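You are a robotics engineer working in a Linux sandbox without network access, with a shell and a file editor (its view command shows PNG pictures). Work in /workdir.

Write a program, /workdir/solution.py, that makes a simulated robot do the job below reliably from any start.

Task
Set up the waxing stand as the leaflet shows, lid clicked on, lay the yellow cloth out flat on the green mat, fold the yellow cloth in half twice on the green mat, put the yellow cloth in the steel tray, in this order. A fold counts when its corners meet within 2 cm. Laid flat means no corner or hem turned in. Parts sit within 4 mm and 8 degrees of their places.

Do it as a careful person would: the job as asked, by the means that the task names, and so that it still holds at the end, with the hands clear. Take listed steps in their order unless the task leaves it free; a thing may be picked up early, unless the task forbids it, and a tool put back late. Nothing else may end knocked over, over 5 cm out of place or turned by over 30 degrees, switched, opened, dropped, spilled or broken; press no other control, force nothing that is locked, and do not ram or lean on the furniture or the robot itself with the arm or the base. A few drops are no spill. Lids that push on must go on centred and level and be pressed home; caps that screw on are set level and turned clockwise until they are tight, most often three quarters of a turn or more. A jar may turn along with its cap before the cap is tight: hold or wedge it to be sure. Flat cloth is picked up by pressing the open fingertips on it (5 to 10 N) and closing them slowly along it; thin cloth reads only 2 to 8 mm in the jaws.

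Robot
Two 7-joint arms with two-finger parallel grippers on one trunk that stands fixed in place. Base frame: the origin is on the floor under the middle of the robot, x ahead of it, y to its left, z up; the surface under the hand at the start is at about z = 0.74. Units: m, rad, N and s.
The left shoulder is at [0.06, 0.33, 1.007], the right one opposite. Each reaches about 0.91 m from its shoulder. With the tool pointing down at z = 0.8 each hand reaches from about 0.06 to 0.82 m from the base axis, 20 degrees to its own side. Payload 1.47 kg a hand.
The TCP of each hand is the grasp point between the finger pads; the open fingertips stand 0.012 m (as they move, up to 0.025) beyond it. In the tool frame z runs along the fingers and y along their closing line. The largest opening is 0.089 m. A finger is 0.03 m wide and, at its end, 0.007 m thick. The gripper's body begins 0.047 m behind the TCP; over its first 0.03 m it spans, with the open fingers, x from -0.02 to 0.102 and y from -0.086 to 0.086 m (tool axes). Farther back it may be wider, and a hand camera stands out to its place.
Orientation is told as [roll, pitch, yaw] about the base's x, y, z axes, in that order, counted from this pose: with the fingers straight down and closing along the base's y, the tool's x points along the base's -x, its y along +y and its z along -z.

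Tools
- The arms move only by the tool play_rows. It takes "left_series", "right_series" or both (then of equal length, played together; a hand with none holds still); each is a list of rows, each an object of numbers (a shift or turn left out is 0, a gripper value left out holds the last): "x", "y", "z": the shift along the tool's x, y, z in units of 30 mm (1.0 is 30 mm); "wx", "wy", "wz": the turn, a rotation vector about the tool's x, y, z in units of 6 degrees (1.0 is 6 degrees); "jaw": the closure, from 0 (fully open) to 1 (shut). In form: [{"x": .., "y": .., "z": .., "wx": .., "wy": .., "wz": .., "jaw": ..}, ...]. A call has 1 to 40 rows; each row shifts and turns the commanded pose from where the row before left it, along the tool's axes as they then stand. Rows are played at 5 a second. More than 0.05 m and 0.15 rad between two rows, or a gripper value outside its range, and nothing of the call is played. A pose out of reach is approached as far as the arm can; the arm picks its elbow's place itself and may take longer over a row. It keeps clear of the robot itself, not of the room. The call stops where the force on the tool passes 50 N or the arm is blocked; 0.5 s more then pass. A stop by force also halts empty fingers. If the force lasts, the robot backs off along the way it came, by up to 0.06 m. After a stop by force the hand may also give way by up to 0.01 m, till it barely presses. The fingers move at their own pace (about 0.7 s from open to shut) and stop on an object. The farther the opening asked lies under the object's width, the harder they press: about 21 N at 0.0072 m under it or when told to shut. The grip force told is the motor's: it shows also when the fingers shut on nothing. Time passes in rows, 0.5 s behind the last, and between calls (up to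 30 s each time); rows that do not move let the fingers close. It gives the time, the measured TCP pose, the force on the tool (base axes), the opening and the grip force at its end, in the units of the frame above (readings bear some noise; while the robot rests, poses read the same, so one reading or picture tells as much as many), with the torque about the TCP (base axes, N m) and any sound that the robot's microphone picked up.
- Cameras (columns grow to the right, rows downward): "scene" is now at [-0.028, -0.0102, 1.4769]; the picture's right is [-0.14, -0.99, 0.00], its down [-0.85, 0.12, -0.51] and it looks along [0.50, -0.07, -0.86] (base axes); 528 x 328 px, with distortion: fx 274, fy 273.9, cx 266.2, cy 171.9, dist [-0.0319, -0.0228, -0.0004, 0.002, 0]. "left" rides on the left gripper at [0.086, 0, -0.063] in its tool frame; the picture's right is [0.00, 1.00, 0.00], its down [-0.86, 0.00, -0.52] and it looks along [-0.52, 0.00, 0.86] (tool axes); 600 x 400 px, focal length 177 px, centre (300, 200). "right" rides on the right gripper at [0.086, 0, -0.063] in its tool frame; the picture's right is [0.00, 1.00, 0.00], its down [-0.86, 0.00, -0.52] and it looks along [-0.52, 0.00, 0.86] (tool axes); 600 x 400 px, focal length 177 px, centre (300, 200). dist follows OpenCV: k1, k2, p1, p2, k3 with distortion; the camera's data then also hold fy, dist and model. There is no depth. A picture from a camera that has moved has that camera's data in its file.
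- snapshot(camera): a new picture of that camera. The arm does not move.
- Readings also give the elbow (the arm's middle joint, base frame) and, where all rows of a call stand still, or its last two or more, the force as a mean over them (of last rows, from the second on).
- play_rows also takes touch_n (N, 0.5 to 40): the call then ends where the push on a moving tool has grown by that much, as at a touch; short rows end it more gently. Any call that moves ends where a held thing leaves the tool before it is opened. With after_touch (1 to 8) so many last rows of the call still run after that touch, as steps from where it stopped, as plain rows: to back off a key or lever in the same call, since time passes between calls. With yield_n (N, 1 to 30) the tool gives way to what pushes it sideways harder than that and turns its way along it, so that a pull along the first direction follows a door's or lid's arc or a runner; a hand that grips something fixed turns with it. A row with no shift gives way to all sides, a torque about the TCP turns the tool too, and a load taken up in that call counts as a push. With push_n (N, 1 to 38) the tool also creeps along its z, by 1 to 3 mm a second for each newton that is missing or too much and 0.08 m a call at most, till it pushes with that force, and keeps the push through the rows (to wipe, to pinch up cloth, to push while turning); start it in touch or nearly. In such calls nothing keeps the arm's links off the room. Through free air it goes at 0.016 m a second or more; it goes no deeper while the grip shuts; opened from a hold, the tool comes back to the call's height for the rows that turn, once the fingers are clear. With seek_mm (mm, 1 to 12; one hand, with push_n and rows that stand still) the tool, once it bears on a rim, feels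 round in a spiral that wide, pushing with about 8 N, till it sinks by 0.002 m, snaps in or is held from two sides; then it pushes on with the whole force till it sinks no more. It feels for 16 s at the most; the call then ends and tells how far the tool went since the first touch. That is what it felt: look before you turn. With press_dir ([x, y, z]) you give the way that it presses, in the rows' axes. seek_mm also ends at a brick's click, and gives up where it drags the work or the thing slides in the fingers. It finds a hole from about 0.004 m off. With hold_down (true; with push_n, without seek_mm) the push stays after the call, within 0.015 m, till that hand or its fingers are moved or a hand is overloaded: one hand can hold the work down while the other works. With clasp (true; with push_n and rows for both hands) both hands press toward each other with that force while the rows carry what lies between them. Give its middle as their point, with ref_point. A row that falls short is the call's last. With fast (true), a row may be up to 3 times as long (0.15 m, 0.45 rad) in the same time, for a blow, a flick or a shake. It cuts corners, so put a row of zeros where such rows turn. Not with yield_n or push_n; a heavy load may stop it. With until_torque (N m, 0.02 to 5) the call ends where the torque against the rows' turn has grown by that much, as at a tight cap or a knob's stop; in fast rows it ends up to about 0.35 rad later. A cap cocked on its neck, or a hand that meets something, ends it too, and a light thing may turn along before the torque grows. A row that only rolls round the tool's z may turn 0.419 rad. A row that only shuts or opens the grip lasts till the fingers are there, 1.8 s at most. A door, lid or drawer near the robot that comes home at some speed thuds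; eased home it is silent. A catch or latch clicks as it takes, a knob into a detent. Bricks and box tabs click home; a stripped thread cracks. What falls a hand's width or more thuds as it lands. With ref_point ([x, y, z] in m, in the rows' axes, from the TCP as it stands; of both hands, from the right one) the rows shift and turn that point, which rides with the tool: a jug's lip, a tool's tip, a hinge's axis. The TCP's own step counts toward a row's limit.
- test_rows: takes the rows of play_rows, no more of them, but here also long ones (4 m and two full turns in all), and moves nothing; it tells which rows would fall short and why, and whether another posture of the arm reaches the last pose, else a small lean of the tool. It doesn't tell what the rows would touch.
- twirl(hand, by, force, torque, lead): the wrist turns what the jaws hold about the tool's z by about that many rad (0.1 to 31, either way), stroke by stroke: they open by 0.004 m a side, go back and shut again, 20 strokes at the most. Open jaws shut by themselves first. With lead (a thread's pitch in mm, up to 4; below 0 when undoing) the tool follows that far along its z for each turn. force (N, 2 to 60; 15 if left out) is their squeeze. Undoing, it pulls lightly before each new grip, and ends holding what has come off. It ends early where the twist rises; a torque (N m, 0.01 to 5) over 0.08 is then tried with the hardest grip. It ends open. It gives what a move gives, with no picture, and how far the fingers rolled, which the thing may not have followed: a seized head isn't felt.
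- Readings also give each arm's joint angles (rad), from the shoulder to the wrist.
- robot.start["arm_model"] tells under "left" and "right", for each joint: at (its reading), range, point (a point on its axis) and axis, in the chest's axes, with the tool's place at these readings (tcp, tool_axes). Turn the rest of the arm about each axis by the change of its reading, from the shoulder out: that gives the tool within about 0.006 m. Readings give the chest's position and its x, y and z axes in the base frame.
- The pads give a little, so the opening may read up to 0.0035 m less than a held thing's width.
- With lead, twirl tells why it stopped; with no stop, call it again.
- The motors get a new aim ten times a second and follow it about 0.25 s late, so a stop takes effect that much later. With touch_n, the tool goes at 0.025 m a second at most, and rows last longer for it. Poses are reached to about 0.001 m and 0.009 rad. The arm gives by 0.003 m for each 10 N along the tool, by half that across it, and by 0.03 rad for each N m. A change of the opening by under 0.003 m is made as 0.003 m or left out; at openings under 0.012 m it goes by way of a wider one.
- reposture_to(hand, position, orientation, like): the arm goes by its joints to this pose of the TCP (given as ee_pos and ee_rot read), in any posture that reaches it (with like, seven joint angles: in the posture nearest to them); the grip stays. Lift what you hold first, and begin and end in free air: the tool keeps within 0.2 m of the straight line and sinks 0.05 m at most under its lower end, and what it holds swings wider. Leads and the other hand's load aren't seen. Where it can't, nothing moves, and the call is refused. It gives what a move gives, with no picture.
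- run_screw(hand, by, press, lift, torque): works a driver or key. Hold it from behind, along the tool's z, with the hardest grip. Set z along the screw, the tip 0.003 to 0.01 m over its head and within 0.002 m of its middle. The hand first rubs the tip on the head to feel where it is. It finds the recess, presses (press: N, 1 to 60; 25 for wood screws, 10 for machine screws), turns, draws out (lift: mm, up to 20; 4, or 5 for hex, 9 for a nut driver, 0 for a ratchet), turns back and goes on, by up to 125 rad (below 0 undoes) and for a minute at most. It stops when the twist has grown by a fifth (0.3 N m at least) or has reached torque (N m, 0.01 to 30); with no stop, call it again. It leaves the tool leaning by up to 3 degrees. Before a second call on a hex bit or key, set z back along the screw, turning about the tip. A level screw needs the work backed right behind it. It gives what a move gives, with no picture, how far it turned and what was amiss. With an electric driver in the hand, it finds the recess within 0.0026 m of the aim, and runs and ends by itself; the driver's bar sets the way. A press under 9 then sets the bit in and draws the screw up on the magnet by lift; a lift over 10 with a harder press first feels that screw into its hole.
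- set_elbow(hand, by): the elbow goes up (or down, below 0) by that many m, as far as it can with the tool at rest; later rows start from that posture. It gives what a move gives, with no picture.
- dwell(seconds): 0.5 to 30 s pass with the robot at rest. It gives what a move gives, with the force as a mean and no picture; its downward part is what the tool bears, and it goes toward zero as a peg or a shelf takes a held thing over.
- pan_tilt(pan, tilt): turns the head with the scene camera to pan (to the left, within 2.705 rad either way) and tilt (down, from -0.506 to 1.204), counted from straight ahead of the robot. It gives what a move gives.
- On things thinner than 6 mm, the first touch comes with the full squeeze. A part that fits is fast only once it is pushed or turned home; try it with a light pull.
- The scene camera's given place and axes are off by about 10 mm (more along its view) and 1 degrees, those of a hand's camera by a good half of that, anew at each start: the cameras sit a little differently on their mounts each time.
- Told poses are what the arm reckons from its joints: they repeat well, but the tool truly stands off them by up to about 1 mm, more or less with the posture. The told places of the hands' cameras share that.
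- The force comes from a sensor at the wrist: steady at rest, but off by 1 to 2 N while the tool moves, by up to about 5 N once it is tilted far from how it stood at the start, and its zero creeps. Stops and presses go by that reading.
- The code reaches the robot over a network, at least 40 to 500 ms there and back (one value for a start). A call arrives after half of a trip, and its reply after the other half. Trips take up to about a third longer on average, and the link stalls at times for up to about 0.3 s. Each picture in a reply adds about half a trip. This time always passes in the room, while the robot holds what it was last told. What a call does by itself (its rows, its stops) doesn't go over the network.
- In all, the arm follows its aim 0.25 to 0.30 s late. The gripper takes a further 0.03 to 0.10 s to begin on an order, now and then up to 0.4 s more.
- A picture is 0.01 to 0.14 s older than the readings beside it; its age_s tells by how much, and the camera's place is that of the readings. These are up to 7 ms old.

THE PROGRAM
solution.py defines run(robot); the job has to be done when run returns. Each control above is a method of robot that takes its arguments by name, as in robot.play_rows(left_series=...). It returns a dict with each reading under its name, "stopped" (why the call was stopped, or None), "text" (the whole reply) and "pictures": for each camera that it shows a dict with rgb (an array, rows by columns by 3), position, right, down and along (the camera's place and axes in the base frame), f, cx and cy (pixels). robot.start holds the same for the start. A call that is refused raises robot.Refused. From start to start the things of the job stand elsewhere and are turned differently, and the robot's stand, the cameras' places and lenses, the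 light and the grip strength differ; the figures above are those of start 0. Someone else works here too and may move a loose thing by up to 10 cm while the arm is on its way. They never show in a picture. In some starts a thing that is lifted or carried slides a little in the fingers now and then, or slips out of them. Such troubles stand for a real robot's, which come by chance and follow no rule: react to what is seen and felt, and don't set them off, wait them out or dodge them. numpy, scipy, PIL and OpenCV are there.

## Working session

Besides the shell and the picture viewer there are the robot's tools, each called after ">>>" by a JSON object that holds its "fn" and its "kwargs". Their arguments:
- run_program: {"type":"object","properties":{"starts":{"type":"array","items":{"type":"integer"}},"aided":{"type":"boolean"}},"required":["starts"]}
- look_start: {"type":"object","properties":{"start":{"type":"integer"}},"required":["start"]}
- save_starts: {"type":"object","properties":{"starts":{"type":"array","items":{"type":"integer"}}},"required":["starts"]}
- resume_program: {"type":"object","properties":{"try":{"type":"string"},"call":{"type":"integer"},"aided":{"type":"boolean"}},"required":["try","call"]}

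Start 0 reads:
clock: 0.0
left_ee_pos: [0.4281, 0.1759, 1.0109]
left_ee_rot: [0.002, 0.0, -0.002]
left_force: [0.0, 0.0, 0.0]
left_torque: [0.0, 0.0, 0.0]
left_gripper_width: 0.0888
left_finger_force: 0.0
left_joint angles: [0.679, -0.271, -0.253, 2.185, -0.073, 1.22, -2.683]
left_elbow: [0.0449, 0.359, 1.303]
right_ee_pos: [0.4348, -0.2668, 1.0812]
right_ee_rot: [-0.002, 0.0, 0.0]
right_force: [0.0, 0.0, 0.0]
right_torque: [0.0, 0.0, 0.0]
right_gripper_width: 0.0888
right_finger_force: 0.1
right_joint angles: [1.548, -0.761, -0.932, 2.005, -0.59, 1.639, -2.412]
right_elbow: [0.098, -0.51, 1.2409]
chest position: [0.0, 0.0, 1.007]
chest axes: [[1.0, -0.0002, 0.0], [0.0002, 1.0, 0.0], [0.0, 0.0, 1.0]]
head pan, tilt: [-0.136, 1.042]
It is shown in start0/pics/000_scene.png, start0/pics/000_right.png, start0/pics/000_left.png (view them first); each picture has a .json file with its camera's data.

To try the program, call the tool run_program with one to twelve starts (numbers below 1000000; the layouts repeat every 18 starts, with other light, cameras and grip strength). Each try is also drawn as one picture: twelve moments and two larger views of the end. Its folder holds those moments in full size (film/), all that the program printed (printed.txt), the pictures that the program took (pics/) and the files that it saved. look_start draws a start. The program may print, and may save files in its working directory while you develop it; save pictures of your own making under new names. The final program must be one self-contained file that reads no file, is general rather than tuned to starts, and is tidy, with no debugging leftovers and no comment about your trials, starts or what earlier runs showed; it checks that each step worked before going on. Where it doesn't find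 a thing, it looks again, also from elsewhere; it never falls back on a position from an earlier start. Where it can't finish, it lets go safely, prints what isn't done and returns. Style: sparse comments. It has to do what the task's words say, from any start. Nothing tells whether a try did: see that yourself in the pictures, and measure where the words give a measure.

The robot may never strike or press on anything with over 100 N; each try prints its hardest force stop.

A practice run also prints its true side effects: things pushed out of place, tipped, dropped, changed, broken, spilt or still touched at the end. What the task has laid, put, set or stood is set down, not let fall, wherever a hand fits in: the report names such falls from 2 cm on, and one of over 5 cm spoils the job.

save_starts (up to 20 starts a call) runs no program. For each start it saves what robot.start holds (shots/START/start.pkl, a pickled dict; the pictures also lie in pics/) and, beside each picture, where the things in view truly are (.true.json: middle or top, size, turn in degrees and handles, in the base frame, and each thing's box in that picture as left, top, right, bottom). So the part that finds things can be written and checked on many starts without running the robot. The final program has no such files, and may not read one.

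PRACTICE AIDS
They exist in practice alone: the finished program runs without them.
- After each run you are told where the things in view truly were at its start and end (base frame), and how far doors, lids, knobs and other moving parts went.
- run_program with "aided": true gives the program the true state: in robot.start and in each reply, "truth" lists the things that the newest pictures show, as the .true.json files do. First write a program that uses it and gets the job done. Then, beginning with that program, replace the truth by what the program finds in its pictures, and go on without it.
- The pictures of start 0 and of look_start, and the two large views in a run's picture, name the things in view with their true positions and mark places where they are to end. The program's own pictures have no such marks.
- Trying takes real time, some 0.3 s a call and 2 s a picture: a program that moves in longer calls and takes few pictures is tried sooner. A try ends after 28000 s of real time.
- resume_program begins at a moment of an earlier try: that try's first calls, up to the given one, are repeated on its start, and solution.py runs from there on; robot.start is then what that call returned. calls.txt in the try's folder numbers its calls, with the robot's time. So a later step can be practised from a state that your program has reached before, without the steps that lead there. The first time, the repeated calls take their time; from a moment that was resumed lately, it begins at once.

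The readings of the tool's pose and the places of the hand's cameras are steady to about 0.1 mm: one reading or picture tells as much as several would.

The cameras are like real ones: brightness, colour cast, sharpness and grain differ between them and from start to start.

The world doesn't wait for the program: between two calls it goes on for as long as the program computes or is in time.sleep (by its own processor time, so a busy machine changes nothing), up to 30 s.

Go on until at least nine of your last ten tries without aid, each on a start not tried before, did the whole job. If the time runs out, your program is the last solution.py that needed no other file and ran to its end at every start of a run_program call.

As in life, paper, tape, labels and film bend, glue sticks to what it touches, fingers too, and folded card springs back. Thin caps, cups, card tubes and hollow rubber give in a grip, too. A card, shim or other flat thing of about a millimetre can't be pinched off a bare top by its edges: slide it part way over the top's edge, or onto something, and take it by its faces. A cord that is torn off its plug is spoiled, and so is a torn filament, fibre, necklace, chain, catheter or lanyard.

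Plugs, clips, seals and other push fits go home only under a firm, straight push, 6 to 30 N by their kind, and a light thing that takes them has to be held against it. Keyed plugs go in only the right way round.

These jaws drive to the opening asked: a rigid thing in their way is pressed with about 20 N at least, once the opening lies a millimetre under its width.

```bash
cd /workdir; ls -laR . | head -50; nproc; free -g; python3 -c "import cv2, numpy, scipy; print(cv2.__version__, numpy.__version__, scipy.__version__)"; cat start0/pics/*.json
```

```text
.:
total 16
drwxr-xr-x  4 agent agent 4096 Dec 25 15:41 .
drwxr-xr-x 22 root  root  4096 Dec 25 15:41 ..
drwxr-xr-x  2 agent agent 4096 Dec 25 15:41 pics
drwxr-xr-x  3 agent agent 4096 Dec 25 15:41 start0

./pics:
total 8
drwxr-xr-x 2 agent agent 4096 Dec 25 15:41 .
drwxr-xr-x 4 agent agent 4096 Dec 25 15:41 ..

./start0:
total 12
drwxr-xr-x 3 agent agent 4096 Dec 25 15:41 .
drwxr-xr-x 4 agent agent 4096 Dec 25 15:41 ..
drwxr-xr-x 2 agent agent 4096 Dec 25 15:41 pics

./start0/pics:
total 944
drwxr-xr-x 2 agent agent   4096 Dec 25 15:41 .
drwxr-xr-x 3 agent agent   4096 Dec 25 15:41 ..
-rw-r--r-- 1 agent agent    194 Jan  1  1970 000_left.json
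-rw-r--r-- 1 agent agent 330376 Jan  1  1970 000_left.png
-rw-r--r-- 1 agent agent    197 Jan  1  1970 000_right.json
-rw-r--r-- 1 agent agent 324303 Jan  1  1970 000_right.png
-rw-r--r-- 1 agent agent    277 Jan  1  1970 000_scene.json
-rw-r--r-- 1 agent agent 283988 Jan  1  1970 000_scene.png
2
               total        used        free      shared  buff/cache   available
Mem:               3           0           3           0           0           3
Swap:              0           0           0
4.12.0 2.3.5 1.16.1
{"position": [0.3421, 0.1754, 1.074], "right": [0.0016, 1.0, 0.0014], "down": [0.8567, -0.0021, 0.5159], "along": [0.5159, 0.0003, -0.8567], "f": 176.8, "cx": 300.0, "cy": 200.0, "age_s": 0.046}{"position": [0.3483, -0.2668, 1.1439], "right": [-0.0005, 1.0, -0.0018], "down": [0.8564, 0.0013, 0.5163], "along": [0.5163, -0.0013, -0.8564], "f": 176.8, "cx": 300.0, "cy": 200.0, "age_s": 0.04}{"position": [-0.028, -0.0102, 1.4769], "right": [-0.1366, -0.9906, 0.0], "down": [-0.8549, 0.1179, -0.5052], "along": [0.5004, -0.069, -0.863], "f": 274.0, "cx": 266.2, "cy": 171.9, "fy": 273.9, "dist": [-0.0319, -0.0228, -0.0004, 0.002, 0], "model": "radial", "age_s": 0.046}
```

View /workdir/start0/pics/000_scene.png

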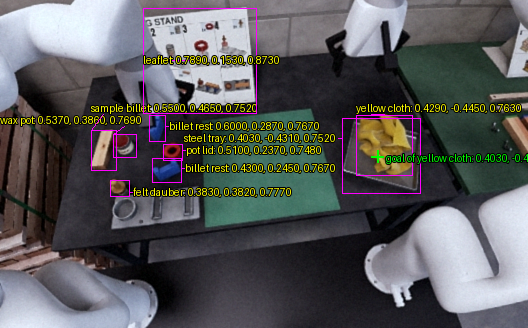

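View /workdir/start0/pics/000_left.png

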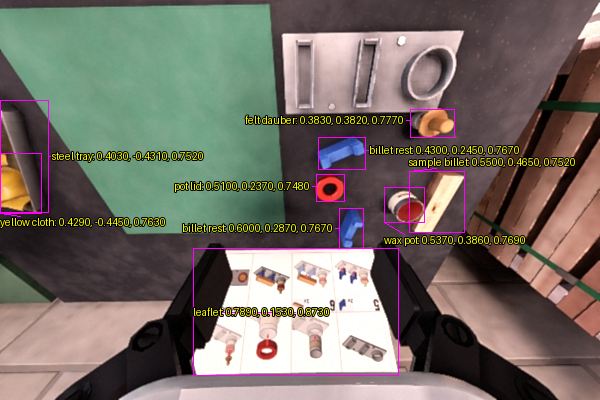

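View /workdir/start0/pics/000_right.png

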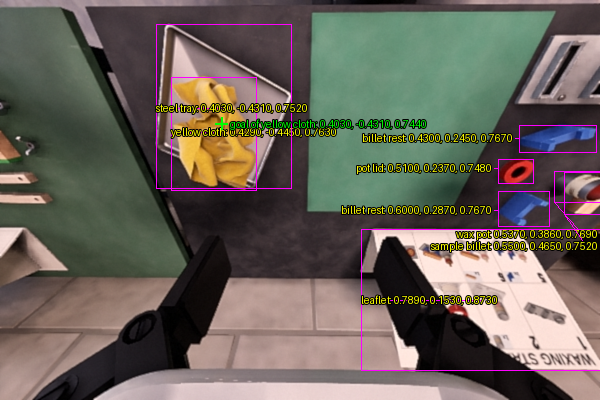

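>>> {"fn": "save_starts", "kwargs": {"starts": [0,1,2,3,4,5,6,7,8,9,10,11,12,13,14,15,16,17]}}

```text
shots/0: start.pkl, pics/000_scene.true.json, pics/000_right.true.json, pics/000_left.true.json
shots/1: start.pkl, pics/000_scene.true.json, pics/000_right.true.json, pics/000_left.true.json
shots/2: start.pkl, pics/000_scene.true.json, pics/000_right.true.json, pics/000_left.true.json
shots/3: start.pkl, pics/000_scene.true.json, pics/000_right.true.json, pics/000_left.true.json
shots/4: start.pkl, pics/000_scene.true.json, pics/000_right.true.json, pics/000_left.true.json
shots/5: start.pkl, pics/000_scene.true.json, pics/000_right.true.json, pics/000_left.true.json
shots/6: start.pkl, pics/000_scene.true.json, pics/000_right.true.json, pics/000_left.true.json
shots/7: start.pkl, pics/000_scene.true.json, pics/000_right.true.json, pics/000_left.true.json
shots/8: start.pkl, pics/000_scene.true.json, pics/000_right.true.json, pics/000_left.true.json
shots/9: start.pkl, pics/000_scene.true.json, pics/000_right.true.json, pics/000_left.true.json
shots/10: start.pkl, pics/000_scene.true.json, pics/000_right.true.json, pics/000_left.true.json
shots/11: start.pkl, pics/000_scene.true.json, pics/000_right.true.json, pics/000_left.true.json
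shots/12: start.pkl, pics/000_scene.true.json, pics/000_right.true.json, pics/000_left.true.json
shots/13: start.pkl, pics/000_scene.true.json, pics/000_right.true.json, pics/000_left.true.json
shots/14: start.pkl, pics/000_scene.true.json, pics/000_right.true.json, pics/000_left.true.json
shots/15: start.pkl, pics/000_scene.true.json, pics/000_right.true.json, pics/000_left.true.json
shots/16: start.pkl, pics/000_scene.true.json, pics/000_right.true.json, pics/000_left.true.json
shots/17: start.pkl, pics/000_scene.true.json, pics/000_right.true.json, pics/000_left.true.json
```

```bash
cd /workdir; ls -R shots/0; cat shots/0/pics/*.true.json; python3 -c "
import pickle
s=pickle.load(open('shots/0/start.pkl','rb'))
for k,v in s.items():
    if k=='pictures':
        for c,p in v.items(): print(c,{a:(b if a!='rgb' else b.shape) for a,b in p.items()})
    else: print(k,repr(v))
"; pip list 2>/dev/null
```

```text
shots/0:
pics
start.pkl

shots/0/pics:
000_left.json
000_left.png
000_left.true.json
000_right.json
000_right.png
000_right.true.json
000_scene.json
000_scene.png
000_scene.true.json
{"time_s": 0.0, "things": [{"name": "wax pot", "centre": [0.537, 0.386, 0.769], "size": [0.05, 0.05, 0.058], "yaw": -16.0, "tilt": 0, "foot_top_z": [0.74, 0.798], "box": [384, 187, 424, 222]}, {"name": "felt dauber", "centre": [0.383, 0.382, 0.777], "size": [0.04, 0.04, 0.074], "yaw": -5.0, "tilt": 0, "foot_top_z": [0.74, 0.814], "box": [410, 109, 454, 137]}, {"name": "billet rest", "centre": [0.43, 0.245, 0.767], "size": [0.016, 0.07, 0.054], "yaw": 23.0, "tilt": 0, "foot_top_z": [0.74, 0.794], "box": [318, 137, 365, 169]}, {"name": "billet rest", "centre": [0.6, 0.287, 0.767], "size": [0.016, 0.07, 0.054], "yaw": -104.0, "tilt": 0, "foot_top_z": [0.74, 0.794], "box": [339, 208, 363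, 248]}, {"name": "sample billet", "centre": [0.55, 0.465, 0.752], "size": [0.14, 0.04, 0.024], "yaw": 175.0, "tilt": 0, "foot_top_z": [0.74, 0.764], "box": [409, 171, 464, 232]}, {"name": "pot lid", "centre": [0.51, 0.237, 0.748], "size": [0.056, 0.056, 0.016], "yaw": -161.0, "tilt": 0, "foot_top_z": [0.74, 0.756], "box": [316, 174, 344, 201]}, {"name": "yellow cloth", "centre": [0.429, -0.445, 0.763], "corners": [[0.565, -0.412, 0.741], [0.341, -0.397, 0.745], [0.337, -0.497, 0.763], [0.469, -0.527, 0.769]], "top_z": 0.8, "own_corners": [[0.423, -0.402, 0.745], [0.339, -0.497, 0.774], [0.42, -0.467, 0.774], [0.565, -0.412, 0.741]], "lies_open": 0.28, "box": [0, 153, 41, 213]}, {"name": "green mat", "top": [0.435, -0.055, 0.743], "size": [0.39, 0.39], "yaw": -90.0}, {"name": "wax tray", "top": [0.403, -0.431, 0.744], "size": [0.214, 0.214], "yaw": -117.0}, {"name": "steel tray", "centre": [0.403, -0.431, 0.752], "size": [0.22, 0.22, 0.025], "yaw": -117.0, "tilt": 0, "foot_top_z": [0.74, 0.765], "box": [0, 100, 48, 212]}, {"name": "leaflet", "centre": [0.789, 0.153, 0.873], "size": [0.42, 0.193, 0.265], "yaw": -90.0, "tilt": 0, "foot_top_z": [0.74, 1.005], "box": [193, 248, 398, 375]}]}{"time_s": 0.0, "things": [{"name": "wax pot", "centre": [0.537, 0.386, 0.769], "size": [0.05, 0.05, 0.058], "yaw": -16.0, "tilt": 0, "foot_top_z": [0.74, 0.798], "box": [554, 171, 600, 202]}, {"name": "felt dauber", "centre": [0.383, 0.382, 0.777], "size": [0.04, 0.04, 0.074], "yaw": -5.0, "tilt": 0, "foot_top_z": [0.74, 0.814]}, {"name": "billet rest", "centre": [0.43, 0.245, 0.767], "size": [0.016, 0.07, 0.054], "yaw": 23.0, "tilt": 0, "foot_top_z": [0.74, 0.794], "box": [519, 125, 596, 152]}, {"name": "billet rest", "centre": [0.6, 0.287, 0.767], "size": [0.016, 0.07, 0.054], "yaw": -104.0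, "tilt": 0, "foot_top_z": [0.74, 0.794], "box": [498, 191, 549, 226]}, {"name": "sample billet", "centre": [0.55, 0.465, 0.752], "size": [0.14, 0.04, 0.024], "yaw": 175.0, "tilt": 0, "foot_top_z": [0.74, 0.764], "box": [564, 172, 600, 214]}, {"name": "pot lid", "centre": [0.51, 0.237, 0.748], "size": [0.056, 0.056, 0.016], "yaw": -161.0, "tilt": 0, "foot_top_z": [0.74, 0.756], "box": [498, 159, 533, 183]}, {"name": "yellow cloth", "centre": [0.429, -0.445, 0.763], "corners": [[0.565, -0.412, 0.741], [0.341, -0.397, 0.745], [0.337, -0.497, 0.763], [0.469, -0.527, 0.769]], "top_z": 0.8, "own_corners": [[0.423, -0.402, 0.745], [0.339, -0.497, 0.774], [0.42, -0.467, 0.774], [0.565, -0.412, 0.741]], "lies_open": 0.28, "box": [171, 77, 256, 190]}, {"name": "green mat", "top": [0.435, -0.055, 0.743], "size": [0.39, 0.39], "yaw": -90.0}, {"name": "wax tray", "top": [0.403, -0.431, 0.744], "size": [0.214, 0.214], "yaw": -117.0}, {"name": "steel tray", "centre": [0.403, -0.431, 0.752], "size": [0.22, 0.22, 0.025], "yaw": -117.0, "tilt": 0, "foot_top_z": [0.74, 0.765], "box": [156, 24, 291, 188]}, {"name": "leaflet", "centre": [0.789, 0.153, 0.873], "size": [0.42, 0.193, 0.265], "yaw": -90.0, "tilt": 0, "foot_top_z": [0.74, 1.005], "box": [361, 229, 600, 370]}]}{"time_s": 0.0, "things": [{"name": "wax pot", "centre": [0.537, 0.386, 0.769], "size": [0.05, 0.05, 0.058], "yaw": -16.0, "tilt": 0, "foot_top_z": [0.74, 0.798], "box": [113, 134, 136, 157]}, {"name": "felt dauber", "centre": [0.383, 0.382, 0.777], "size": [0.04, 0.04, 0.074], "yaw": -5.0, "tilt": 0, "foot_top_z": [0.74, 0.814], "box": [110, 180, 129, 196]}, {"name": "billet rest", "centre": [0.43, 0.245, 0.767], "size": [0.016, 0.07, 0.054], "yaw": 23.0, "tilt": 0, "foot_top_z": [0.74, 0.794], "box": [152, 158, 181, 182]},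 {"name": "billet rest", "centre": [0.6, 0.287, 0.767], "size": [0.016, 0.07, 0.054], "yaw": -104.0, "tilt": 0, "foot_top_z": [0.74, 0.794], "box": [149, 115, 165, 141]}, {"name": "sample billet", "centre": [0.55, 0.465, 0.752], "size": [0.14, 0.04, 0.024], "yaw": 175.0, "tilt": 0, "foot_top_z": [0.74, 0.764], "box": [91, 130, 116, 170]}, {"name": "pot lid", "centre": [0.51, 0.237, 0.748], "size": [0.056, 0.056, 0.016], "yaw": -161.0, "tilt": 0, "foot_top_z": [0.74, 0.756], "box": [163, 144, 182, 160]}, {"name": "yellow cloth", "centre": [0.429, -0.445, 0.763], "corners": [[0.565, -0.412, 0.741], [0.341, -0.397, 0.745], [0.337, -0.497, 0.763], [0.469, -0.527, 0.769]], "top_z": 0.8, "own_corners": [[0.423, -0.402, 0.745], [0.339, -0.497, 0.774], [0.42, -0.467, 0.774], [0.565, -0.412, 0.741]], "lies_open": 0.28, "box": [356, 115, 412, 175]}, {"name": "green mat", "top": [0.435, -0.055, 0.743], "size": [0.39, 0.39], "yaw": -90.0}, {"name": "wax tray", "top": [0.403, -0.431, 0.744], "size": [0.214, 0.214], "yaw": -117.0}, {"name": "steel tray", "centre": [0.403, -0.431, 0.752], "size": [0.22, 0.22, 0.025], "yaw": -117.0, "tilt": 0, "foot_top_z": [0.74, 0.765], "box": [342, 118, 420, 193]}, {"name": "leaflet", "centre": [0.789, 0.153, 0.873], "size": [0.42, 0.193, 0.265], "yaw": -90.0, "tilt": 0, "foot_top_z": [0.74, 1.005], "box": [143, 8, 256, 113]}]}stopped None
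text 'clock: 0.0\nleft_ee_pos: [0.4281, 0.1759, 1.0109]\nleft_ee_rot: [0.002, 0.0, -0.002]\nleft_force: [0.0, 0.0, 0.0]\nleft_torque: [0.0, 0.0, 0.0]\nleft_gripper_width: 0.0888\nleft_finger_force: 0.0\nleft_joint angles: [0.679, -0.271, -0.253, 2.185, -0.073, 1.22, -2.683]\nleft_elbow: [0.0449, 0.359, 1.303]\nright_ee_pos: [0.4348, -0.2668, 1.0812]\nright_ee_rot: [-0.002, 0.0, 0.0]\nright_force: [0.0, 0.0, 0.0]\nright_torque: [0.0, 0.0, 0.0]\nright_gripper_width: 0.0888\nright_finger_force: 0.1\nright_joint angles: [1.548, -0.761, -0.932, 2.005, -0.59, 1.639, -2.412]\nright_elbow: [0.098, -0.51, 1.2409]\nchest position: [0.0, 0.0, 1.007]\nchest axes: [[1.0, -0.0002, 0.0], [0.0002, 1.0, 0.0], [0.0, 0.0, 1.0]]\nhead pan, tilt: [-0.136, 1.042]'
clock 0.0
left_ee_pos [0.4281, 0.1759, 1.0109]
left_ee_rot [0.002, 0.0, -0.002]
left_force [0.0, 0.0, 0.0]
left_torque [0.0, 0.0, 0.0]
left_gripper_width 0.0888
left_finger_force 0.0
left_joint angles [0.679, -0.271, -0.253, 2.185, -0.073, 1.22, -2.683]
left_elbow [0.0449, 0.359, 1.303]
right_ee_pos [0.4348, -0.2668, 1.0812]
right_ee_rot [-0.002, 0.0, 0.0]
right_force [0.0, 0.0, 0.0]
right_torque [0.0, 0.0, 0.0]
right_gripper_width 0.0888
right_finger_force 0.1
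right_joint angles [1.548, -0.761, -0.932, 2.005, -0.59, 1.639, -2.412]
right_elbow [0.098, -0.51, 1.2409]
chest position [0.0, 0.0, 1.007]
chest axes [[1.0, -0.0002, 0.0], [0.0002, 1.0, 0.0], [0.0, 0.0, 1.0]]
head pan, tilt [-0.136, 1.042]
scene {'position': array([-0.028 , -0.0102,  1.4769]), 'right': array([-0.1366, -0.9906,  0.    ]), 'down': array([-0.8549,  0.1179, -0.5052]), 'along': array([ 0.5004, -0.069 , -0.863 ]), 'f': 274.0, 'cx': 266.2, 'cy': 171.9, 'fy': 273.9, 'dist': array([-0.0319, -0.0228, -0.0004,  0.002 ,  0.    ]), 'model': 'radial', 'age_s': 0.046, 'rgb': (328, 528, 3)}
right {'position': array([ 0.3483, -0.2668,  1.1439]), 'right': array([-5.0e-04,  1.0e+00, -1.8e-03]), 'down': array([0.8564, 0.0013, 0.5163]), 'along': array([ 0.5163, -0.0013, -0.8564]), 'f': 176.8, 'cx': 300.0, 'cy': 200.0, 'age_s': 0.04, 'rgb': (400, 600, 3)}
left {'position': array([0.3421, 0.1754, 1.074 ]), 'right': array([0.0016, 1.    , 0.0014]), 'down': array([ 0.8567, -0.0021,  0.5159]), 'along': array([ 5.159e-01,  3.000e-04, -8.567e-01]), 'f': 176.8, 'cx': 300.0, 'cy': 200.0, 'age_s': 0.046, 'rgb': (400, 600, 3)}
arm_model {'left': {'at': [0.67963, -0.27122, -0.25395, 2.18568, -0.07278, 1.21999, -2.68327], 'range': [[-3.05433, 3.05433], [-2.02458, 2.05949], [-3.05433, 3.05433], [-0.05236, 3.15905], [-3.05433, 3.05433], [-1.65806, 3.10669], [-3.05433, 3.05433]], 'point': [[0.06, 0.33, 0.0], [0.06, 0.33, 0.0], [-0.0011, 0.3793, 0.2823], [0.0453, 0.3588, 0.2959], [0.3599, 0.2094, 0.2507], [0.3599, 0.2094, 0.2507], [0.428, 0.1758, 0.1536]], 'axis': [[0.0, 0.0, -1.0], [0.6285, 0.7778, 0.0], [0.2084, -0.1684, -0.9634], [0.4201, 0.905, -0.0673], [-0.8417, 0.4163, 0.344], [0.4436, 0.8962, 0.0009], [-0.0001, -0.001, 1.0]], 'slides': [False, False, False, False, False, False, False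], 'tcp': [0.428, 0.176, 0.0038], 'tool_axes': [[-1.0, 0.0012, -0.0001], [0.0012, 1.0, 0.001], [0.0001, 0.001, -1.0]]}, 'right': {'at': [1.54898, -0.76009, -0.93253, 2.00626, -0.58975, 1.63817, -2.41152], 'range': [[-3.05433, 3.05433], [-2.02458, 2.05949], [-3.05433, 3.05433], [-0.05236, 3.15905], [-3.05433, 3.05433], [-1.65806, 3.10669], [-3.05433, 3.05433]], 'point': [[0.06, -0.33, 0.0], [0.06, -0.33, 0.0], [0.0556, -0.5318, 0.2123], [0.0982, -0.5101, 0.2339], [0.3782, -0.3169, 0.321], [0.3782, -0.3169, 0.321], [0.4349, -0.2663, 0.224]], 'axis': [[0.0, 0.0, 1.0], [-0.9998, 0.0219, 0.0], [-0.0151, -0.6889, 0.7247], [-0.5829, 0.595, 0.5534], [0.743, 0.666, 0.0665], [-0.6674, 0.7447, -0.0018], [0.0006, -0.0019, -1.0]], 'slides': [False, False, False, False, False, False, False], 'tcp': [0.4349, -0.2666, 0.0742], 'tool_axes': [[-1.0, -0.0006, -0.0006], [-0.0006, 1.0, -0.0019], [0.0006, -0.0019, -1.0]]}}
```

```bash
cd /workdir; mkdir -p v; cat > mont.py <<'E'
import cv2,numpy as np,sys
def mont(files,out,cols=3,scale=1.0,labels=None):
    ims=[]
    for i,f in enumerate(files):
        im=cv2.imread(f) if isinstance(f,str) else f
        if scale!=1: im=cv2.resize(im,None,fx=scale,fy=scale,interpolation=cv2.INTER_CUBIC if scale>1 else cv2.INTER_AREA)
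        im=im.copy()
        l=labels[i] if labels else (f[-28:] if isinstance(f,str) else str(i))
        cv2.putText(im,l,(3,14),0,0.45,(0,255,255),1)
        ims.append(im)
    h=max(i.shape[0] for i in ims);w=max(i.shape[1] for i in ims)
    rows=(len(ims)+cols-1)//cols
    M=np.zeros((rows*h,cols*w,3),np.uint8)
    for k,im in enumerate(ims):
        M[k//cols*h:k//cols*h+im.shape[0],k%cols*w:k%cols*w+im.shape[1]]=im
    cv2.imwrite(out,M)
if __name__=='__main__':
    mont(sys.argv[4:],sys.argv[1],int(sys.argv[2]),float(sys.argv[3]))
E
python3 mont.py v/a.png 3 1 $(for i in 0 1 2 3 4 5 6 7 8; do echo shots/$i/pics/000_scene.png; done)
python3 mont.py v/b.png 3 1 $(for i in 9 10 11 12 13 14 15 16 17; do echo shots/$i/pics/000_scene.png; done)
python3 - <<'E'
import json,pickle
for i in range(18):
    d={}
    for c in ['scene','left','right']:
        th=json.load(open(f'shots/{i}/pics/000_{c}.true.json'))['things']
        for t in th:
            d[(t['name'],tuple(t.get('centre',t.get('top'))))]=t
    s=pickle.load(open(f'shots/{i}/start.pkl','rb'))
    print('==',i,s['left_ee_pos'],s['right_ee_pos'],s['head pan, tilt'],s['chest position'])
    for k,t in d.items():
        if t['name']=='wax tray':continue
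        print('  ',t['name'],t.get('centre',t.get('top')),t.get('size',''),t.get('yaw',''),t.get('tilt','') or '',t.get('lies_open',''),t.get('top_z',''))
E
```

```text
== 0 [0.4281, 0.1759, 1.0109] [0.4348, -0.2668, 1.0812] [-0.136, 1.042] [0.0, 0.0, 1.007]
   wax pot [0.537, 0.386, 0.769] [0.05, 0.05, 0.058] -16.0   
   felt dauber [0.383, 0.382, 0.777] [0.04, 0.04, 0.074] -5.0   
   billet rest [0.43, 0.245, 0.767] [0.016, 0.07, 0.054] 23.0   
   billet rest [0.6, 0.287, 0.767] [0.016, 0.07, 0.054] -104.0   
   sample billet [0.55, 0.465, 0.752] [0.14, 0.04, 0.024] 175.0   
   pot lid [0.51, 0.237, 0.748] [0.056, 0.056, 0.016] -161.0   
   yellow cloth [0.429, -0.445, 0.763]    0.28 0.8
   green mat [0.435, -0.055, 0.743] [0.39, 0.39] -90.0   
   steel tray [0.403, -0.431, 0.752] [0.22, 0.22, 0.025] -117.0   
   leaflet [0.789, 0.153, 0.873] [0.42, 0.193, 0.265] -90.0   
== 1 [0.3312, 0.6247, 1.0085] [0.4371, -0.1519, 1.0396] [-0.002, 0.911] [0.0001, -0.0001, 1.0069]
   wax pot [0.611, 0.297, 0.769] [0.05, 0.05, 0.058] 100.0   
   felt dauber [0.787, 0.364, 0.777] [0.04, 0.04, 0.074] -57.0   
   billet rest [0.67, 0.366, 0.767] [0.016, 0.07, 0.054] 3.0   
   billet rest [0.548, 0.354, 0.767] [0.016, 0.07, 0.054] 21.0   
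   sample billet [0.752, 0.532, 0.752] [0.14, 0.04, 0.024] 158.0   
   pot lid [0.632, 0.469, 0.748] [0.056, 0.056, 0.016] 85.0   
   yellow cloth [0.579, -0.31, 0.763]    0.28 0.8
   green mat [0.585, 0.045, 0.743] [0.39, 0.39] -90.0   
   steel tray [0.551, -0.322, 0.752] [0.22, 0.22, 0.025] -67.0   
== 2 [0.3256, 0.6293, 0.9913] [0.377, -0.1051, 1.0772] [0.161, 0.937] [0.0, -0.0001, 1.007]
   wax pot [0.701, 0.365, 0.769] [0.05, 0.05, 0.058] 83.0   
   felt dauber [0.529, 0.352, 0.777] [0.04, 0.04, 0.074] 49.0   
   billet rest [0.607, 0.37, 0.767] [0.016, 0.07, 0.054] 159.0   
   billet rest [0.496, 0.576, 0.767] [0.016, 0.07, 0.054] -34.0   
   sample billet [0.61, 0.521, 0.752] [0.14, 0.04, 0.024] -78.0   
   pot lid [0.716, 0.48, 0.748] [0.056, 0.056, 0.016] 97.0   
   yellow cloth [0.589, -0.305, 0.763]    0.28 0.8
   green mat [0.535, 0.045, 0.743] [0.39, 0.39] -90.0   
   steel tray [0.56, -0.314, 0.752] [0.22, 0.22, 0.025] -72.0   
== 3 [0.4922, 0.3024, 1.0195] [0.4867, -0.091, 1.0404] [0.124, 0.953] [0.0001, -0.0002, 1.007]
   wax pot [0.668, 0.324, 0.769] [0.05, 0.05, 0.058] -151.0   
   felt dauber [0.482, 0.424, 0.777] [0.04, 0.04, 0.074] -149.0   
   billet rest [0.518, 0.512, 0.767] [0.016, 0.07, 0.054] -102.0   
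   billet rest [0.57, 0.411, 0.767] [0.016, 0.07, 0.054] -175.0   
   sample billet [0.655, 0.567, 0.752] [0.14, 0.04, 0.024] -101.0   
   pot lid [0.642, 0.42, 0.748] [0.056, 0.056, 0.016] -179.0   
   yellow cloth [0.484, -0.259, 0.763]    0.28 0.8
   green mat [0.485, 0.095, 0.743] [0.39, 0.39] -90.0   
   steel tray [0.454, -0.261, 0.752] [0.22, 0.22, 0.025] -84.0   
   leaflet [0.832, 0.356, 0.873] [0.42, 0.193, 0.265] -86.0   
== 4 [0.444, 0.1306, 1.0151] [0.5842, -0.3197, 1.0001] [-0.084, 1.028] [0.0001, -0.0001, 1.0069]
   wax pot [0.55, 0.23, 0.769] [0.05, 0.05, 0.058] -114.0   
   felt dauber [0.403, 0.469, 0.777] [0.04, 0.04, 0.074] 83.0   
   billet rest [0.614, 0.436, 0.767] [0.016, 0.07, 0.054] 129.0   
   billet rest [0.428, 0.322, 0.767] [0.016, 0.07, 0.054] 110.0   
   sample billet [0.57, 0.336, 0.752] [0.14, 0.04, 0.024] -4.0   
   pot lid [0.431, 0.243, 0.748] [0.056, 0.056, 0.016] -30.0   
   yellow cloth [0.407, -0.399, 0.763]    0.28 0.8
   green mat [0.435, -0.055, 0.743] [0.39, 0.39] -90.0   
   steel tray [0.377, -0.396, 0.752] [0.22, 0.22, 0.025] -95.0   
   leaflet [0.807, 0.193, 0.873] [0.42, 0.193, 0.265] -91.0   
== 5 [0.4161, 0.2023, 1.088] [0.4503, -0.1053, 0.9956] [0.182, 0.949] [0.0001, 0.0001, 1.007]
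   wax pot [0.645, 0.593, 0.769] [0.05, 0.05, 0.058] 171.0   
   felt dauber [0.558, 0.319, 0.777] [0.04, 0.04, 0.074] 96.0   
   billet rest [0.49, 0.291, 0.767] [0.016, 0.07, 0.054] -19.0   
   billet rest [0.683, 0.303, 0.767] [0.016, 0.07, 0.054] 90.0   
   sample billet [0.665, 0.46, 0.752] [0.14, 0.04, 0.024] 140.0   
   pot lid [0.53, 0.524, 0.748] [0.056, 0.056, 0.016] 108.0   
   yellow cloth [0.611, -0.279, 0.763]    0.28 0.8
   green mat [0.535, 0.045, 0.743] [0.39, 0.39] -90.0   
   steel tray [0.581, -0.278, 0.752] [0.22, 0.22, 0.025] -90.0   
== 6 [0.4422, 0.1364, 1.0318] [0.4019, -0.2298, 1.0538] [0.007, 1.004] [-0.0001, -0.0001, 1.0069]
   wax pot [0.514, 0.243, 0.769] [0.05, 0.05, 0.058] 152.0   
   felt dauber [0.409, 0.48, 0.777] [0.04, 0.04, 0.074] 164.0   
   billet rest [0.532, 0.176, 0.767] [0.016, 0.07, 0.054] -77.0   
   billet rest [0.621, 0.212, 0.767] [0.016, 0.07, 0.054] -132.0   
   sample billet [0.519, 0.385, 0.752] [0.14, 0.04, 0.024] 12.0   
   pot lid [0.414, 0.307, 0.748] [0.056, 0.056, 0.016] -92.0   
   yellow cloth [0.5, -0.439, 0.763]    0.28 0.8
   green mat [0.435, -0.055, 0.743] [0.39, 0.39] -90.0   
   steel tray [0.471, -0.431, 0.752] [0.22, 0.22, 0.025] -104.0   
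   leaflet [0.794, 0.258, 0.873] [0.42, 0.193, 0.265] -89.0   
== 7 [0.4231, 0.1877, 1.0817] [0.4324, -0.1636, 1.0157] [0.056, 0.929] [-0.0, 0.0, 1.0069]
   wax pot [0.547, 0.395, 0.769] [0.05, 0.05, 0.058] -122.0   
   felt dauber [0.718, 0.409, 0.777] [0.04, 0.04, 0.074] -68.0   
   billet rest [0.712, 0.299, 0.767] [0.016, 0.07, 0.054] 15.0   
   billet rest [0.624, 0.395, 0.767] [0.016, 0.07, 0.054] -35.0   
   sample billet [0.67, 0.582, 0.752] [0.14, 0.04, 0.024] 122.0   
   pot lid [0.614, 0.305, 0.748] [0.056, 0.056, 0.016] -35.0   
   yellow cloth [0.595, -0.335, 0.763]    0.28 0.8
   green mat [0.535, 0.045, 0.743] [0.39, 0.39] -90.0   
   steel tray [0.565, -0.333, 0.752] [0.22, 0.22, 0.025] -93.0   
== 8 [0.4126, 0.2102, 1.0317] [0.4302, -0.1689, 1.0295] [0.059, 0.963] [0.0001, 0.0, 1.007]
   wax pot [0.471, 0.232, 0.769] [0.05, 0.05, 0.058] -89.0   
   felt dauber [0.387, 0.569, 0.777] [0.04, 0.04, 0.074] -8.0   
   billet rest [0.611, 0.266, 0.767] [0.016, 0.07, 0.054] -148.0   
   billet rest [0.477, 0.403, 0.767] [0.016, 0.07, 0.054] 87.0   
   sample billet [0.57, 0.505, 0.752] [0.14, 0.04, 0.024] 125.0   
   pot lid [0.507, 0.325, 0.748] [0.056, 0.056, 0.016] -149.0   
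   yellow cloth [0.564, -0.359, 0.763]    0.28 0.8
   green mat [0.485, -0.005, 0.743] [0.39, 0.39] -90.0   
   steel tray [0.535, -0.368, 0.752] [0.22, 0.22, 0.025] -72.0   
== 9 [0.4597, 0.0536, 0.9947] [0.3822, -0.2607, 1.0594] [-0.021, 1.065] [-0.0002, -0.0001, 1.0072]
   wax pot [0.485, 0.148, 0.769] [0.05, 0.05, 0.058] -152.0   
   felt dauber [0.293, 0.392, 0.777] [0.04, 0.04, 0.074] 164.0   
   billet rest [0.426, 0.244, 0.767] [0.016, 0.07, 0.054] 126.0   
   billet rest [0.558, 0.216, 0.767] [0.016, 0.07, 0.054] 167.0   
   sample billet [0.392, 0.393, 0.752] [0.14, 0.04, 0.024] 78.0   
   pot lid [0.371, 0.15, 0.748] [0.056, 0.056, 0.016] 165.0   
   yellow cloth [0.448, -0.466, 0.763]    0.28 0.8
   green mat [0.385, -0.105, 0.743] [0.39, 0.39] -90.0   
   leaflet [0.729, 0.172, 0.873] [0.42, 0.193, 0.265] -80.0   
   steel tray [0.418, -0.461, 0.752] [0.22, 0.22, 0.025] -98.0   
== 10 [0.3582, 0.5968, 1.0947] [0.4305, -0.1702, 1.0196] [0.112, 0.963] [0.0002, 0.0, 1.0068]
   wax pot [0.689, 0.415, 0.769] [0.05, 0.05, 0.058] -100.0   
   felt dauber [0.52, 0.531, 0.777] [0.04, 0.04, 0.074] 131.0   
   billet rest [0.529, 0.301, 0.767] [0.016, 0.07, 0.054] -112.0   
   billet rest [0.659, 0.318, 0.767] [0.016, 0.07, 0.054] -106.0   
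   sample billet [0.657, 0.25, 0.752] [0.14, 0.04, 0.024] 3.0   
   pot lid [0.588, 0.406, 0.748] [0.056, 0.056, 0.016] 67.0   
   yellow cloth [0.496, -0.368, 0.763]    0.28 0.8
   green mat [0.535, -0.005, 0.743] [0.39, 0.39] -90.0   
   steel tray [0.466, -0.368, 0.752] [0.22, 0.22, 0.025] -91.0   
== 11 [0.375, 0.5777, 1.0305] [0.5515, -0.3055, 1.0141] [-0.042, 0.759] [0.0001, 0.0, 1.0068]
   wax pot [0.614, 0.203, 0.769] [0.05, 0.05, 0.058] -5.0   
   felt dauber [0.618, 0.379, 0.777] [0.04, 0.04, 0.074] 164.0   
   billet rest [0.637, 0.287, 0.767] [0.016, 0.07, 0.054] -31.0   
   billet rest [0.711, 0.268, 0.767] [0.016, 0.07, 0.054] 129.0   
   sample billet [0.748, 0.431, 0.752] [0.14, 0.04, 0.024] -36.0   
   pot lid [0.711, 0.193, 0.748] [0.056, 0.056, 0.016] 0.0   
   yellow cloth [0.639, -0.41, 0.763]    0.28 0.8
   green mat [0.585, -0.055, 0.743] [0.39, 0.39] -90.0   
   steel tray [0.612, -0.422, 0.752] [0.22, 0.22, 0.025] -66.0   
== 12 [0.384, 0.5654, 1.1454] [0.4183, -0.1986, 1.0875] [-0.068, 0.934] [-0.0, 0.0001, 1.007]
   wax pot [0.582, 0.282, 0.769] [0.05, 0.05, 0.058] 9.0   
   felt dauber [0.607, 0.411, 0.777] [0.04, 0.04, 0.074] -156.0   
   billet rest [0.574, 0.196, 0.767] [0.016, 0.07, 0.054] 105.0   
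   billet rest [0.786, 0.067, 0.767] [0.016, 0.07, 0.054] 92.0   
   sample billet [0.707, 0.271, 0.752] [0.14, 0.04, 0.024] -21.0   
   pot lid [0.728, 0.413, 0.748] [0.056, 0.056, 0.016] -49.0   
   yellow cloth [0.616, -0.408, 0.763]    0.28 0.8
   green mat [0.535, -0.055, 0.743] [0.39, 0.39] -90.0   
   steel tray [0.592, -0.426, 0.752] [0.22, 0.22, 0.025] -53.0   
== 13 [0.4627, 0.0009, 1.0912] [0.4169, -0.4869, 1.0482] [-0.276, 1.044] [0.0001, 0.0, 1.007]
   wax pot [0.39, 0.065, 0.769] [0.05, 0.05, 0.058] 144.0   
   felt dauber [0.352, 0.239, 0.777] [0.04, 0.04, 0.074] 171.0   
   billet rest [0.474, 0.129, 0.767] [0.016, 0.07, 0.054] 16.0   
   billet rest [0.513, 0.044, 0.767] [0.016, 0.07, 0.054] 92.0   
   sample billet [0.462, 0.292, 0.752] [0.14, 0.04, 0.024] -26.0   
   pot lid [0.39, 0.167, 0.748] [0.056, 0.056, 0.016] 93.0   
   yellow cloth [0.413, -0.595, 0.763]    0.28 0.8
   green mat [0.385, -0.205, 0.743] [0.39, 0.39] -90.0   
   steel tray [0.385, -0.585, 0.752] [0.22, 0.22, 0.025] -110.0   
   leaflet [0.706, 0.082, 0.873] [0.42, 0.193, 0.265] -84.0   
== 14 [0.3772, 0.5745, 1.0176] [0.4441, -0.2865, 0.9899] [0.021, 0.803] [0.0001, -0.0, 1.0072]
   wax pot [0.729, 0.183, 0.769] [0.05, 0.05, 0.058] 20.0   
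   felt dauber [0.617, 0.3, 0.777] [0.04, 0.04, 0.074] -10.0   
   billet rest [0.622, 0.207, 0.767] [0.016, 0.07, 0.054] -168.0   
   billet rest [0.687, 0.313, 0.767] [0.016, 0.07, 0.054] -13.0   
   sample billet [0.673, 0.467, 0.752] [0.14, 0.04, 0.024] 160.0   
   pot lid [0.762, 0.294, 0.748] [0.056, 0.056, 0.016] 145.0   
   yellow cloth [0.592, -0.4, 0.763]    0.28 0.8
   green mat [0.585, -0.055, 0.743] [0.39, 0.39] -90.0   
   steel tray [0.563, -0.409, 0.752] [0.22, 0.22, 0.025] -71.0   
== 15 [0.3467, 0.6098, 1.0693] [0.3649, -0.1426, 1.0903] [-0.164, 0.696] [-0.0, 0.0003, 1.0069]
   wax pot [0.618, 0.297, 0.769] [0.05, 0.05, 0.058] -79.0   
   felt dauber [0.806, 0.278, 0.777] [0.04, 0.04, 0.074] -155.0   
   billet rest [0.751, 0.431, 0.767] [0.016, 0.07, 0.054] -137.0   
   billet rest [0.618, 0.213, 0.767] [0.016, 0.07, 0.054] -84.0   
   sample billet [0.627, 0.474, 0.752] [0.14, 0.04, 0.024] 157.0   
   pot lid [0.714, 0.281, 0.748] [0.056, 0.056, 0.016] 77.0   
   yellow cloth [0.678, -0.36, 0.763]    0.28 0.8
   green mat [0.635, -0.005, 0.743] [0.39, 0.39] -90.0   
== 16 [0.3666, 0.5869, 1.0077] [0.5495, -0.2785, 0.9874] [0.012, 0.897] [-0.0, -0.0001, 1.0069]
   wax pot [0.711, 0.229, 0.769] [0.05, 0.05, 0.058] -58.0   
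   felt dauber [0.756, 0.308, 0.777] [0.04, 0.04, 0.074] -9.0   
   billet rest [0.586, 0.501, 0.767] [0.016, 0.07, 0.054] 160.0   
   billet rest [0.729, 0.386, 0.767] [0.016, 0.07, 0.054] 174.0   
   sample billet [0.638, 0.374, 0.752] [0.14, 0.04, 0.024] -86.0   
   pot lid [0.603, 0.223, 0.748] [0.056, 0.056, 0.016] -154.0   
   yellow cloth [0.58, -0.42, 0.763]    0.28 0.8
   green mat [0.585, -0.055, 0.743] [0.39, 0.39] -90.0   
   steel tray [0.55, -0.413, 0.752] [0.22, 0.22, 0.025] -103.0   
== 17 [0.4399, 0.1445, 1.0639] [0.3987, -0.2345, 1.0843] [0.026, 0.848] [-0.0, 0.0, 1.007]
   wax pot [0.663, 0.2, 0.769] [0.05, 0.05, 0.058] -87.0   
   felt dauber [0.683, 0.424, 0.777] [0.04, 0.04, 0.074] 177.0   
   billet rest [0.796, 0.21, 0.767] [0.016, 0.07, 0.054] 28.0   
   billet rest [0.88, 0.437, 0.767] [0.016, 0.07, 0.054] -88.0   
   sample billet [0.722, 0.504, 0.752] [0.14, 0.04, 0.024] 179.0   
   pot lid [0.678, 0.349, 0.748] [0.056, 0.056, 0.016] 13.0   
   yellow cloth [0.692, -0.397, 0.763]    0.28 0.8
   green mat [0.685, -0.055, 0.743] [0.39, 0.39] -90.0   
```

View /workdir/v/a.png

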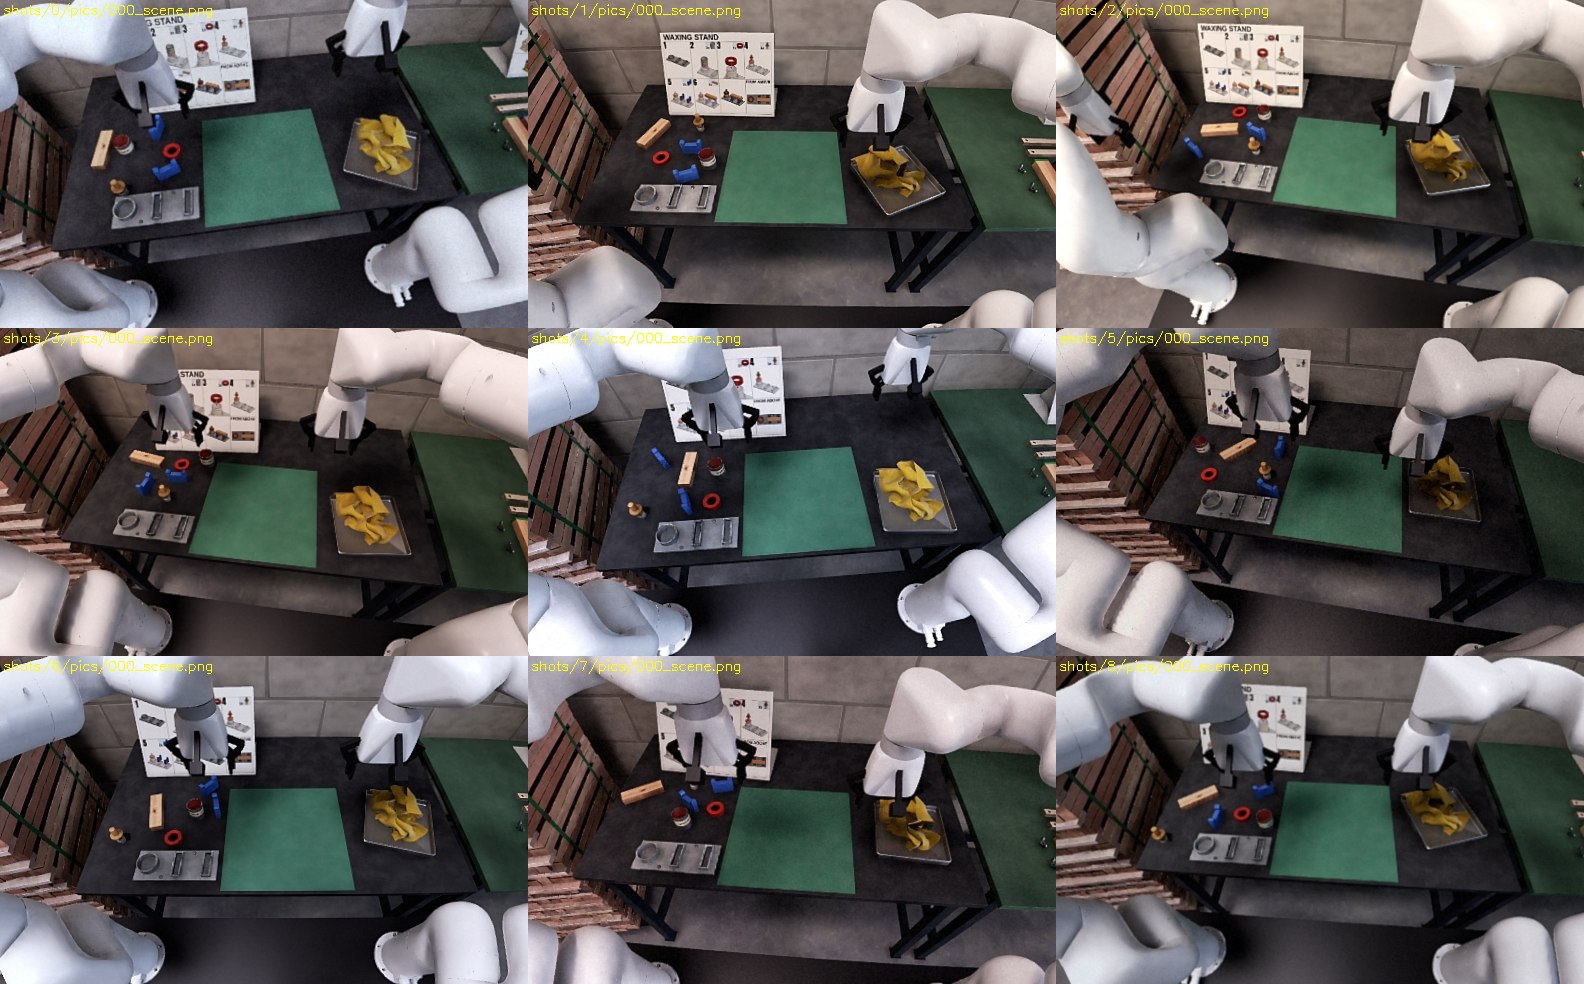

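View /workdir/v/b.png

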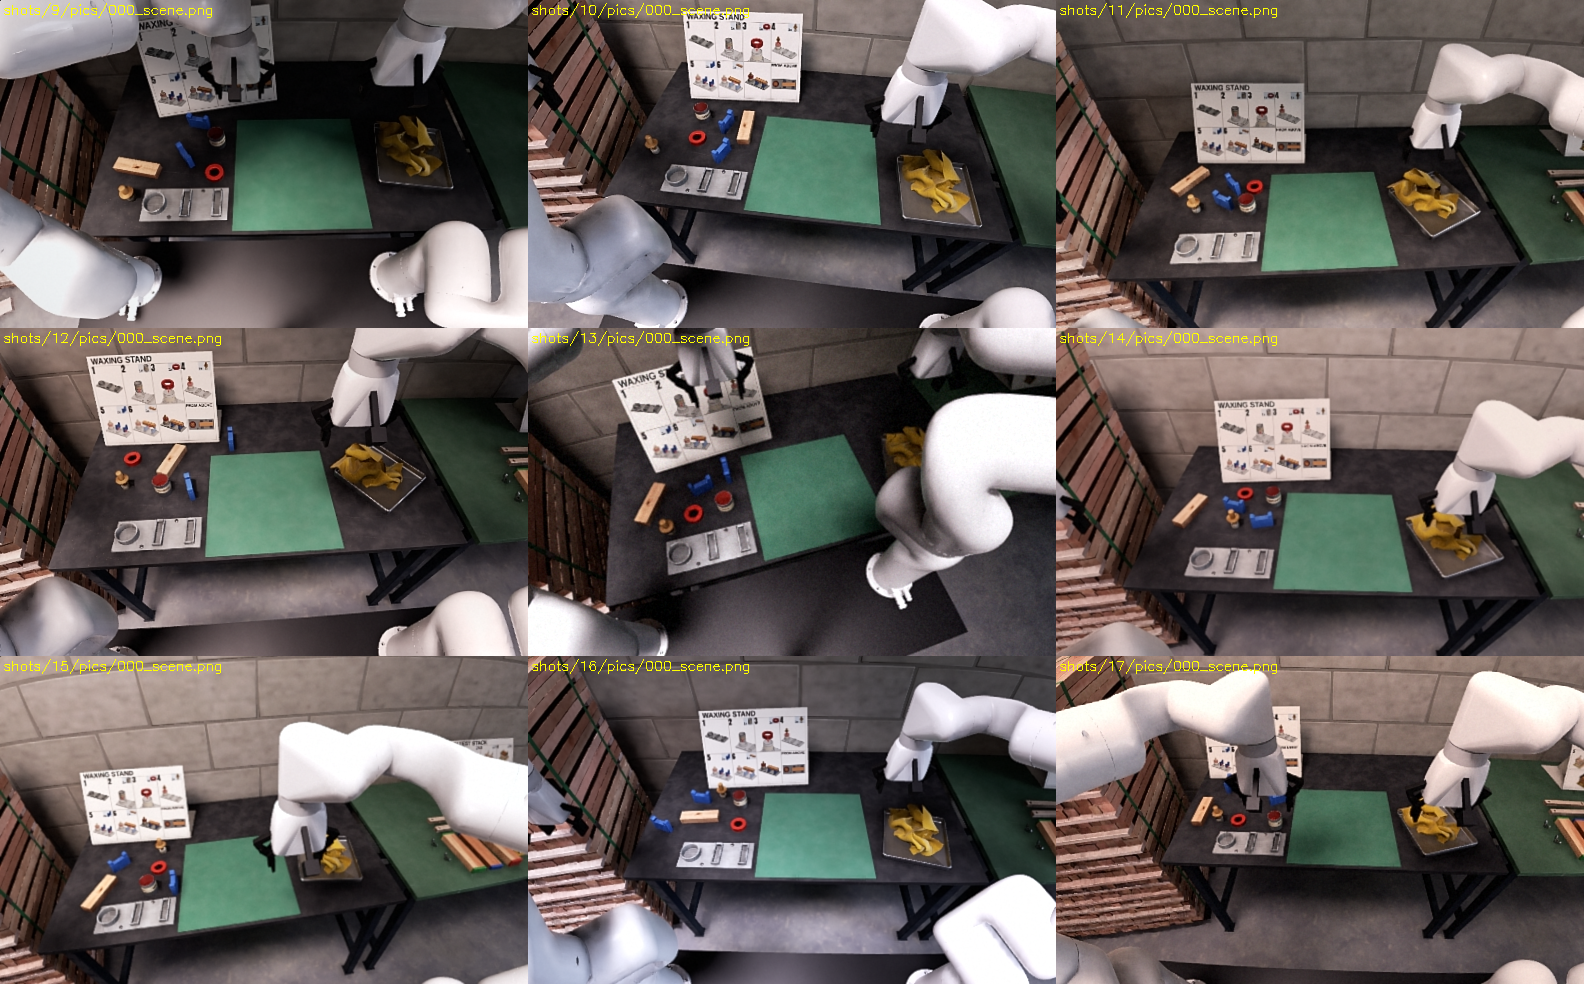

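```bash
cd /workdir; python3 - <<'E'
import json,pickle,numpy as np
for i in range(18):
    d={}
    for c in ['scene','left','right']:
        th=json.load(open(f'shots/{i}/pics/000_{c}.true.json'))['things']
        for t in th:
            d[t['name']]=t
    t=d['wax tray'];c=d['yellow cloth']
    a=np.radians(t['yaw']);R=np.array([[np.cos(a),-np.sin(a)],[np.sin(a),np.cos(a)]])
    oc=np.array(c['own_corners'])
    print(i,t['yaw'],np.round(np.c_[(oc[:,:2]-t['top'][:2])@R,oc[:,2]],3).tolist(), [k for k in d if k not in ('wax pot','felt dauber','billet rest','sample billet','pot lid','yellow cloth','green mat','steel tray','wax tray','leaflet')])
E
python3 mont.py v/a.png 2 1.3 shots/0/pics/000_left.png shots/0/pics/000_right.png shots/4/pics/000_left.png shots/4/pics/000_right.png
```

```text
0 -117.0 [[-0.035, 0.005, 0.745], [0.088, -0.027, 0.774], [0.024, 0.031, 0.774], [-0.09, 0.136, 0.741]] []Traceback (most recent call last):
  File "<stdin>", line 8, in <module>
KeyError: 'wax tray'
```

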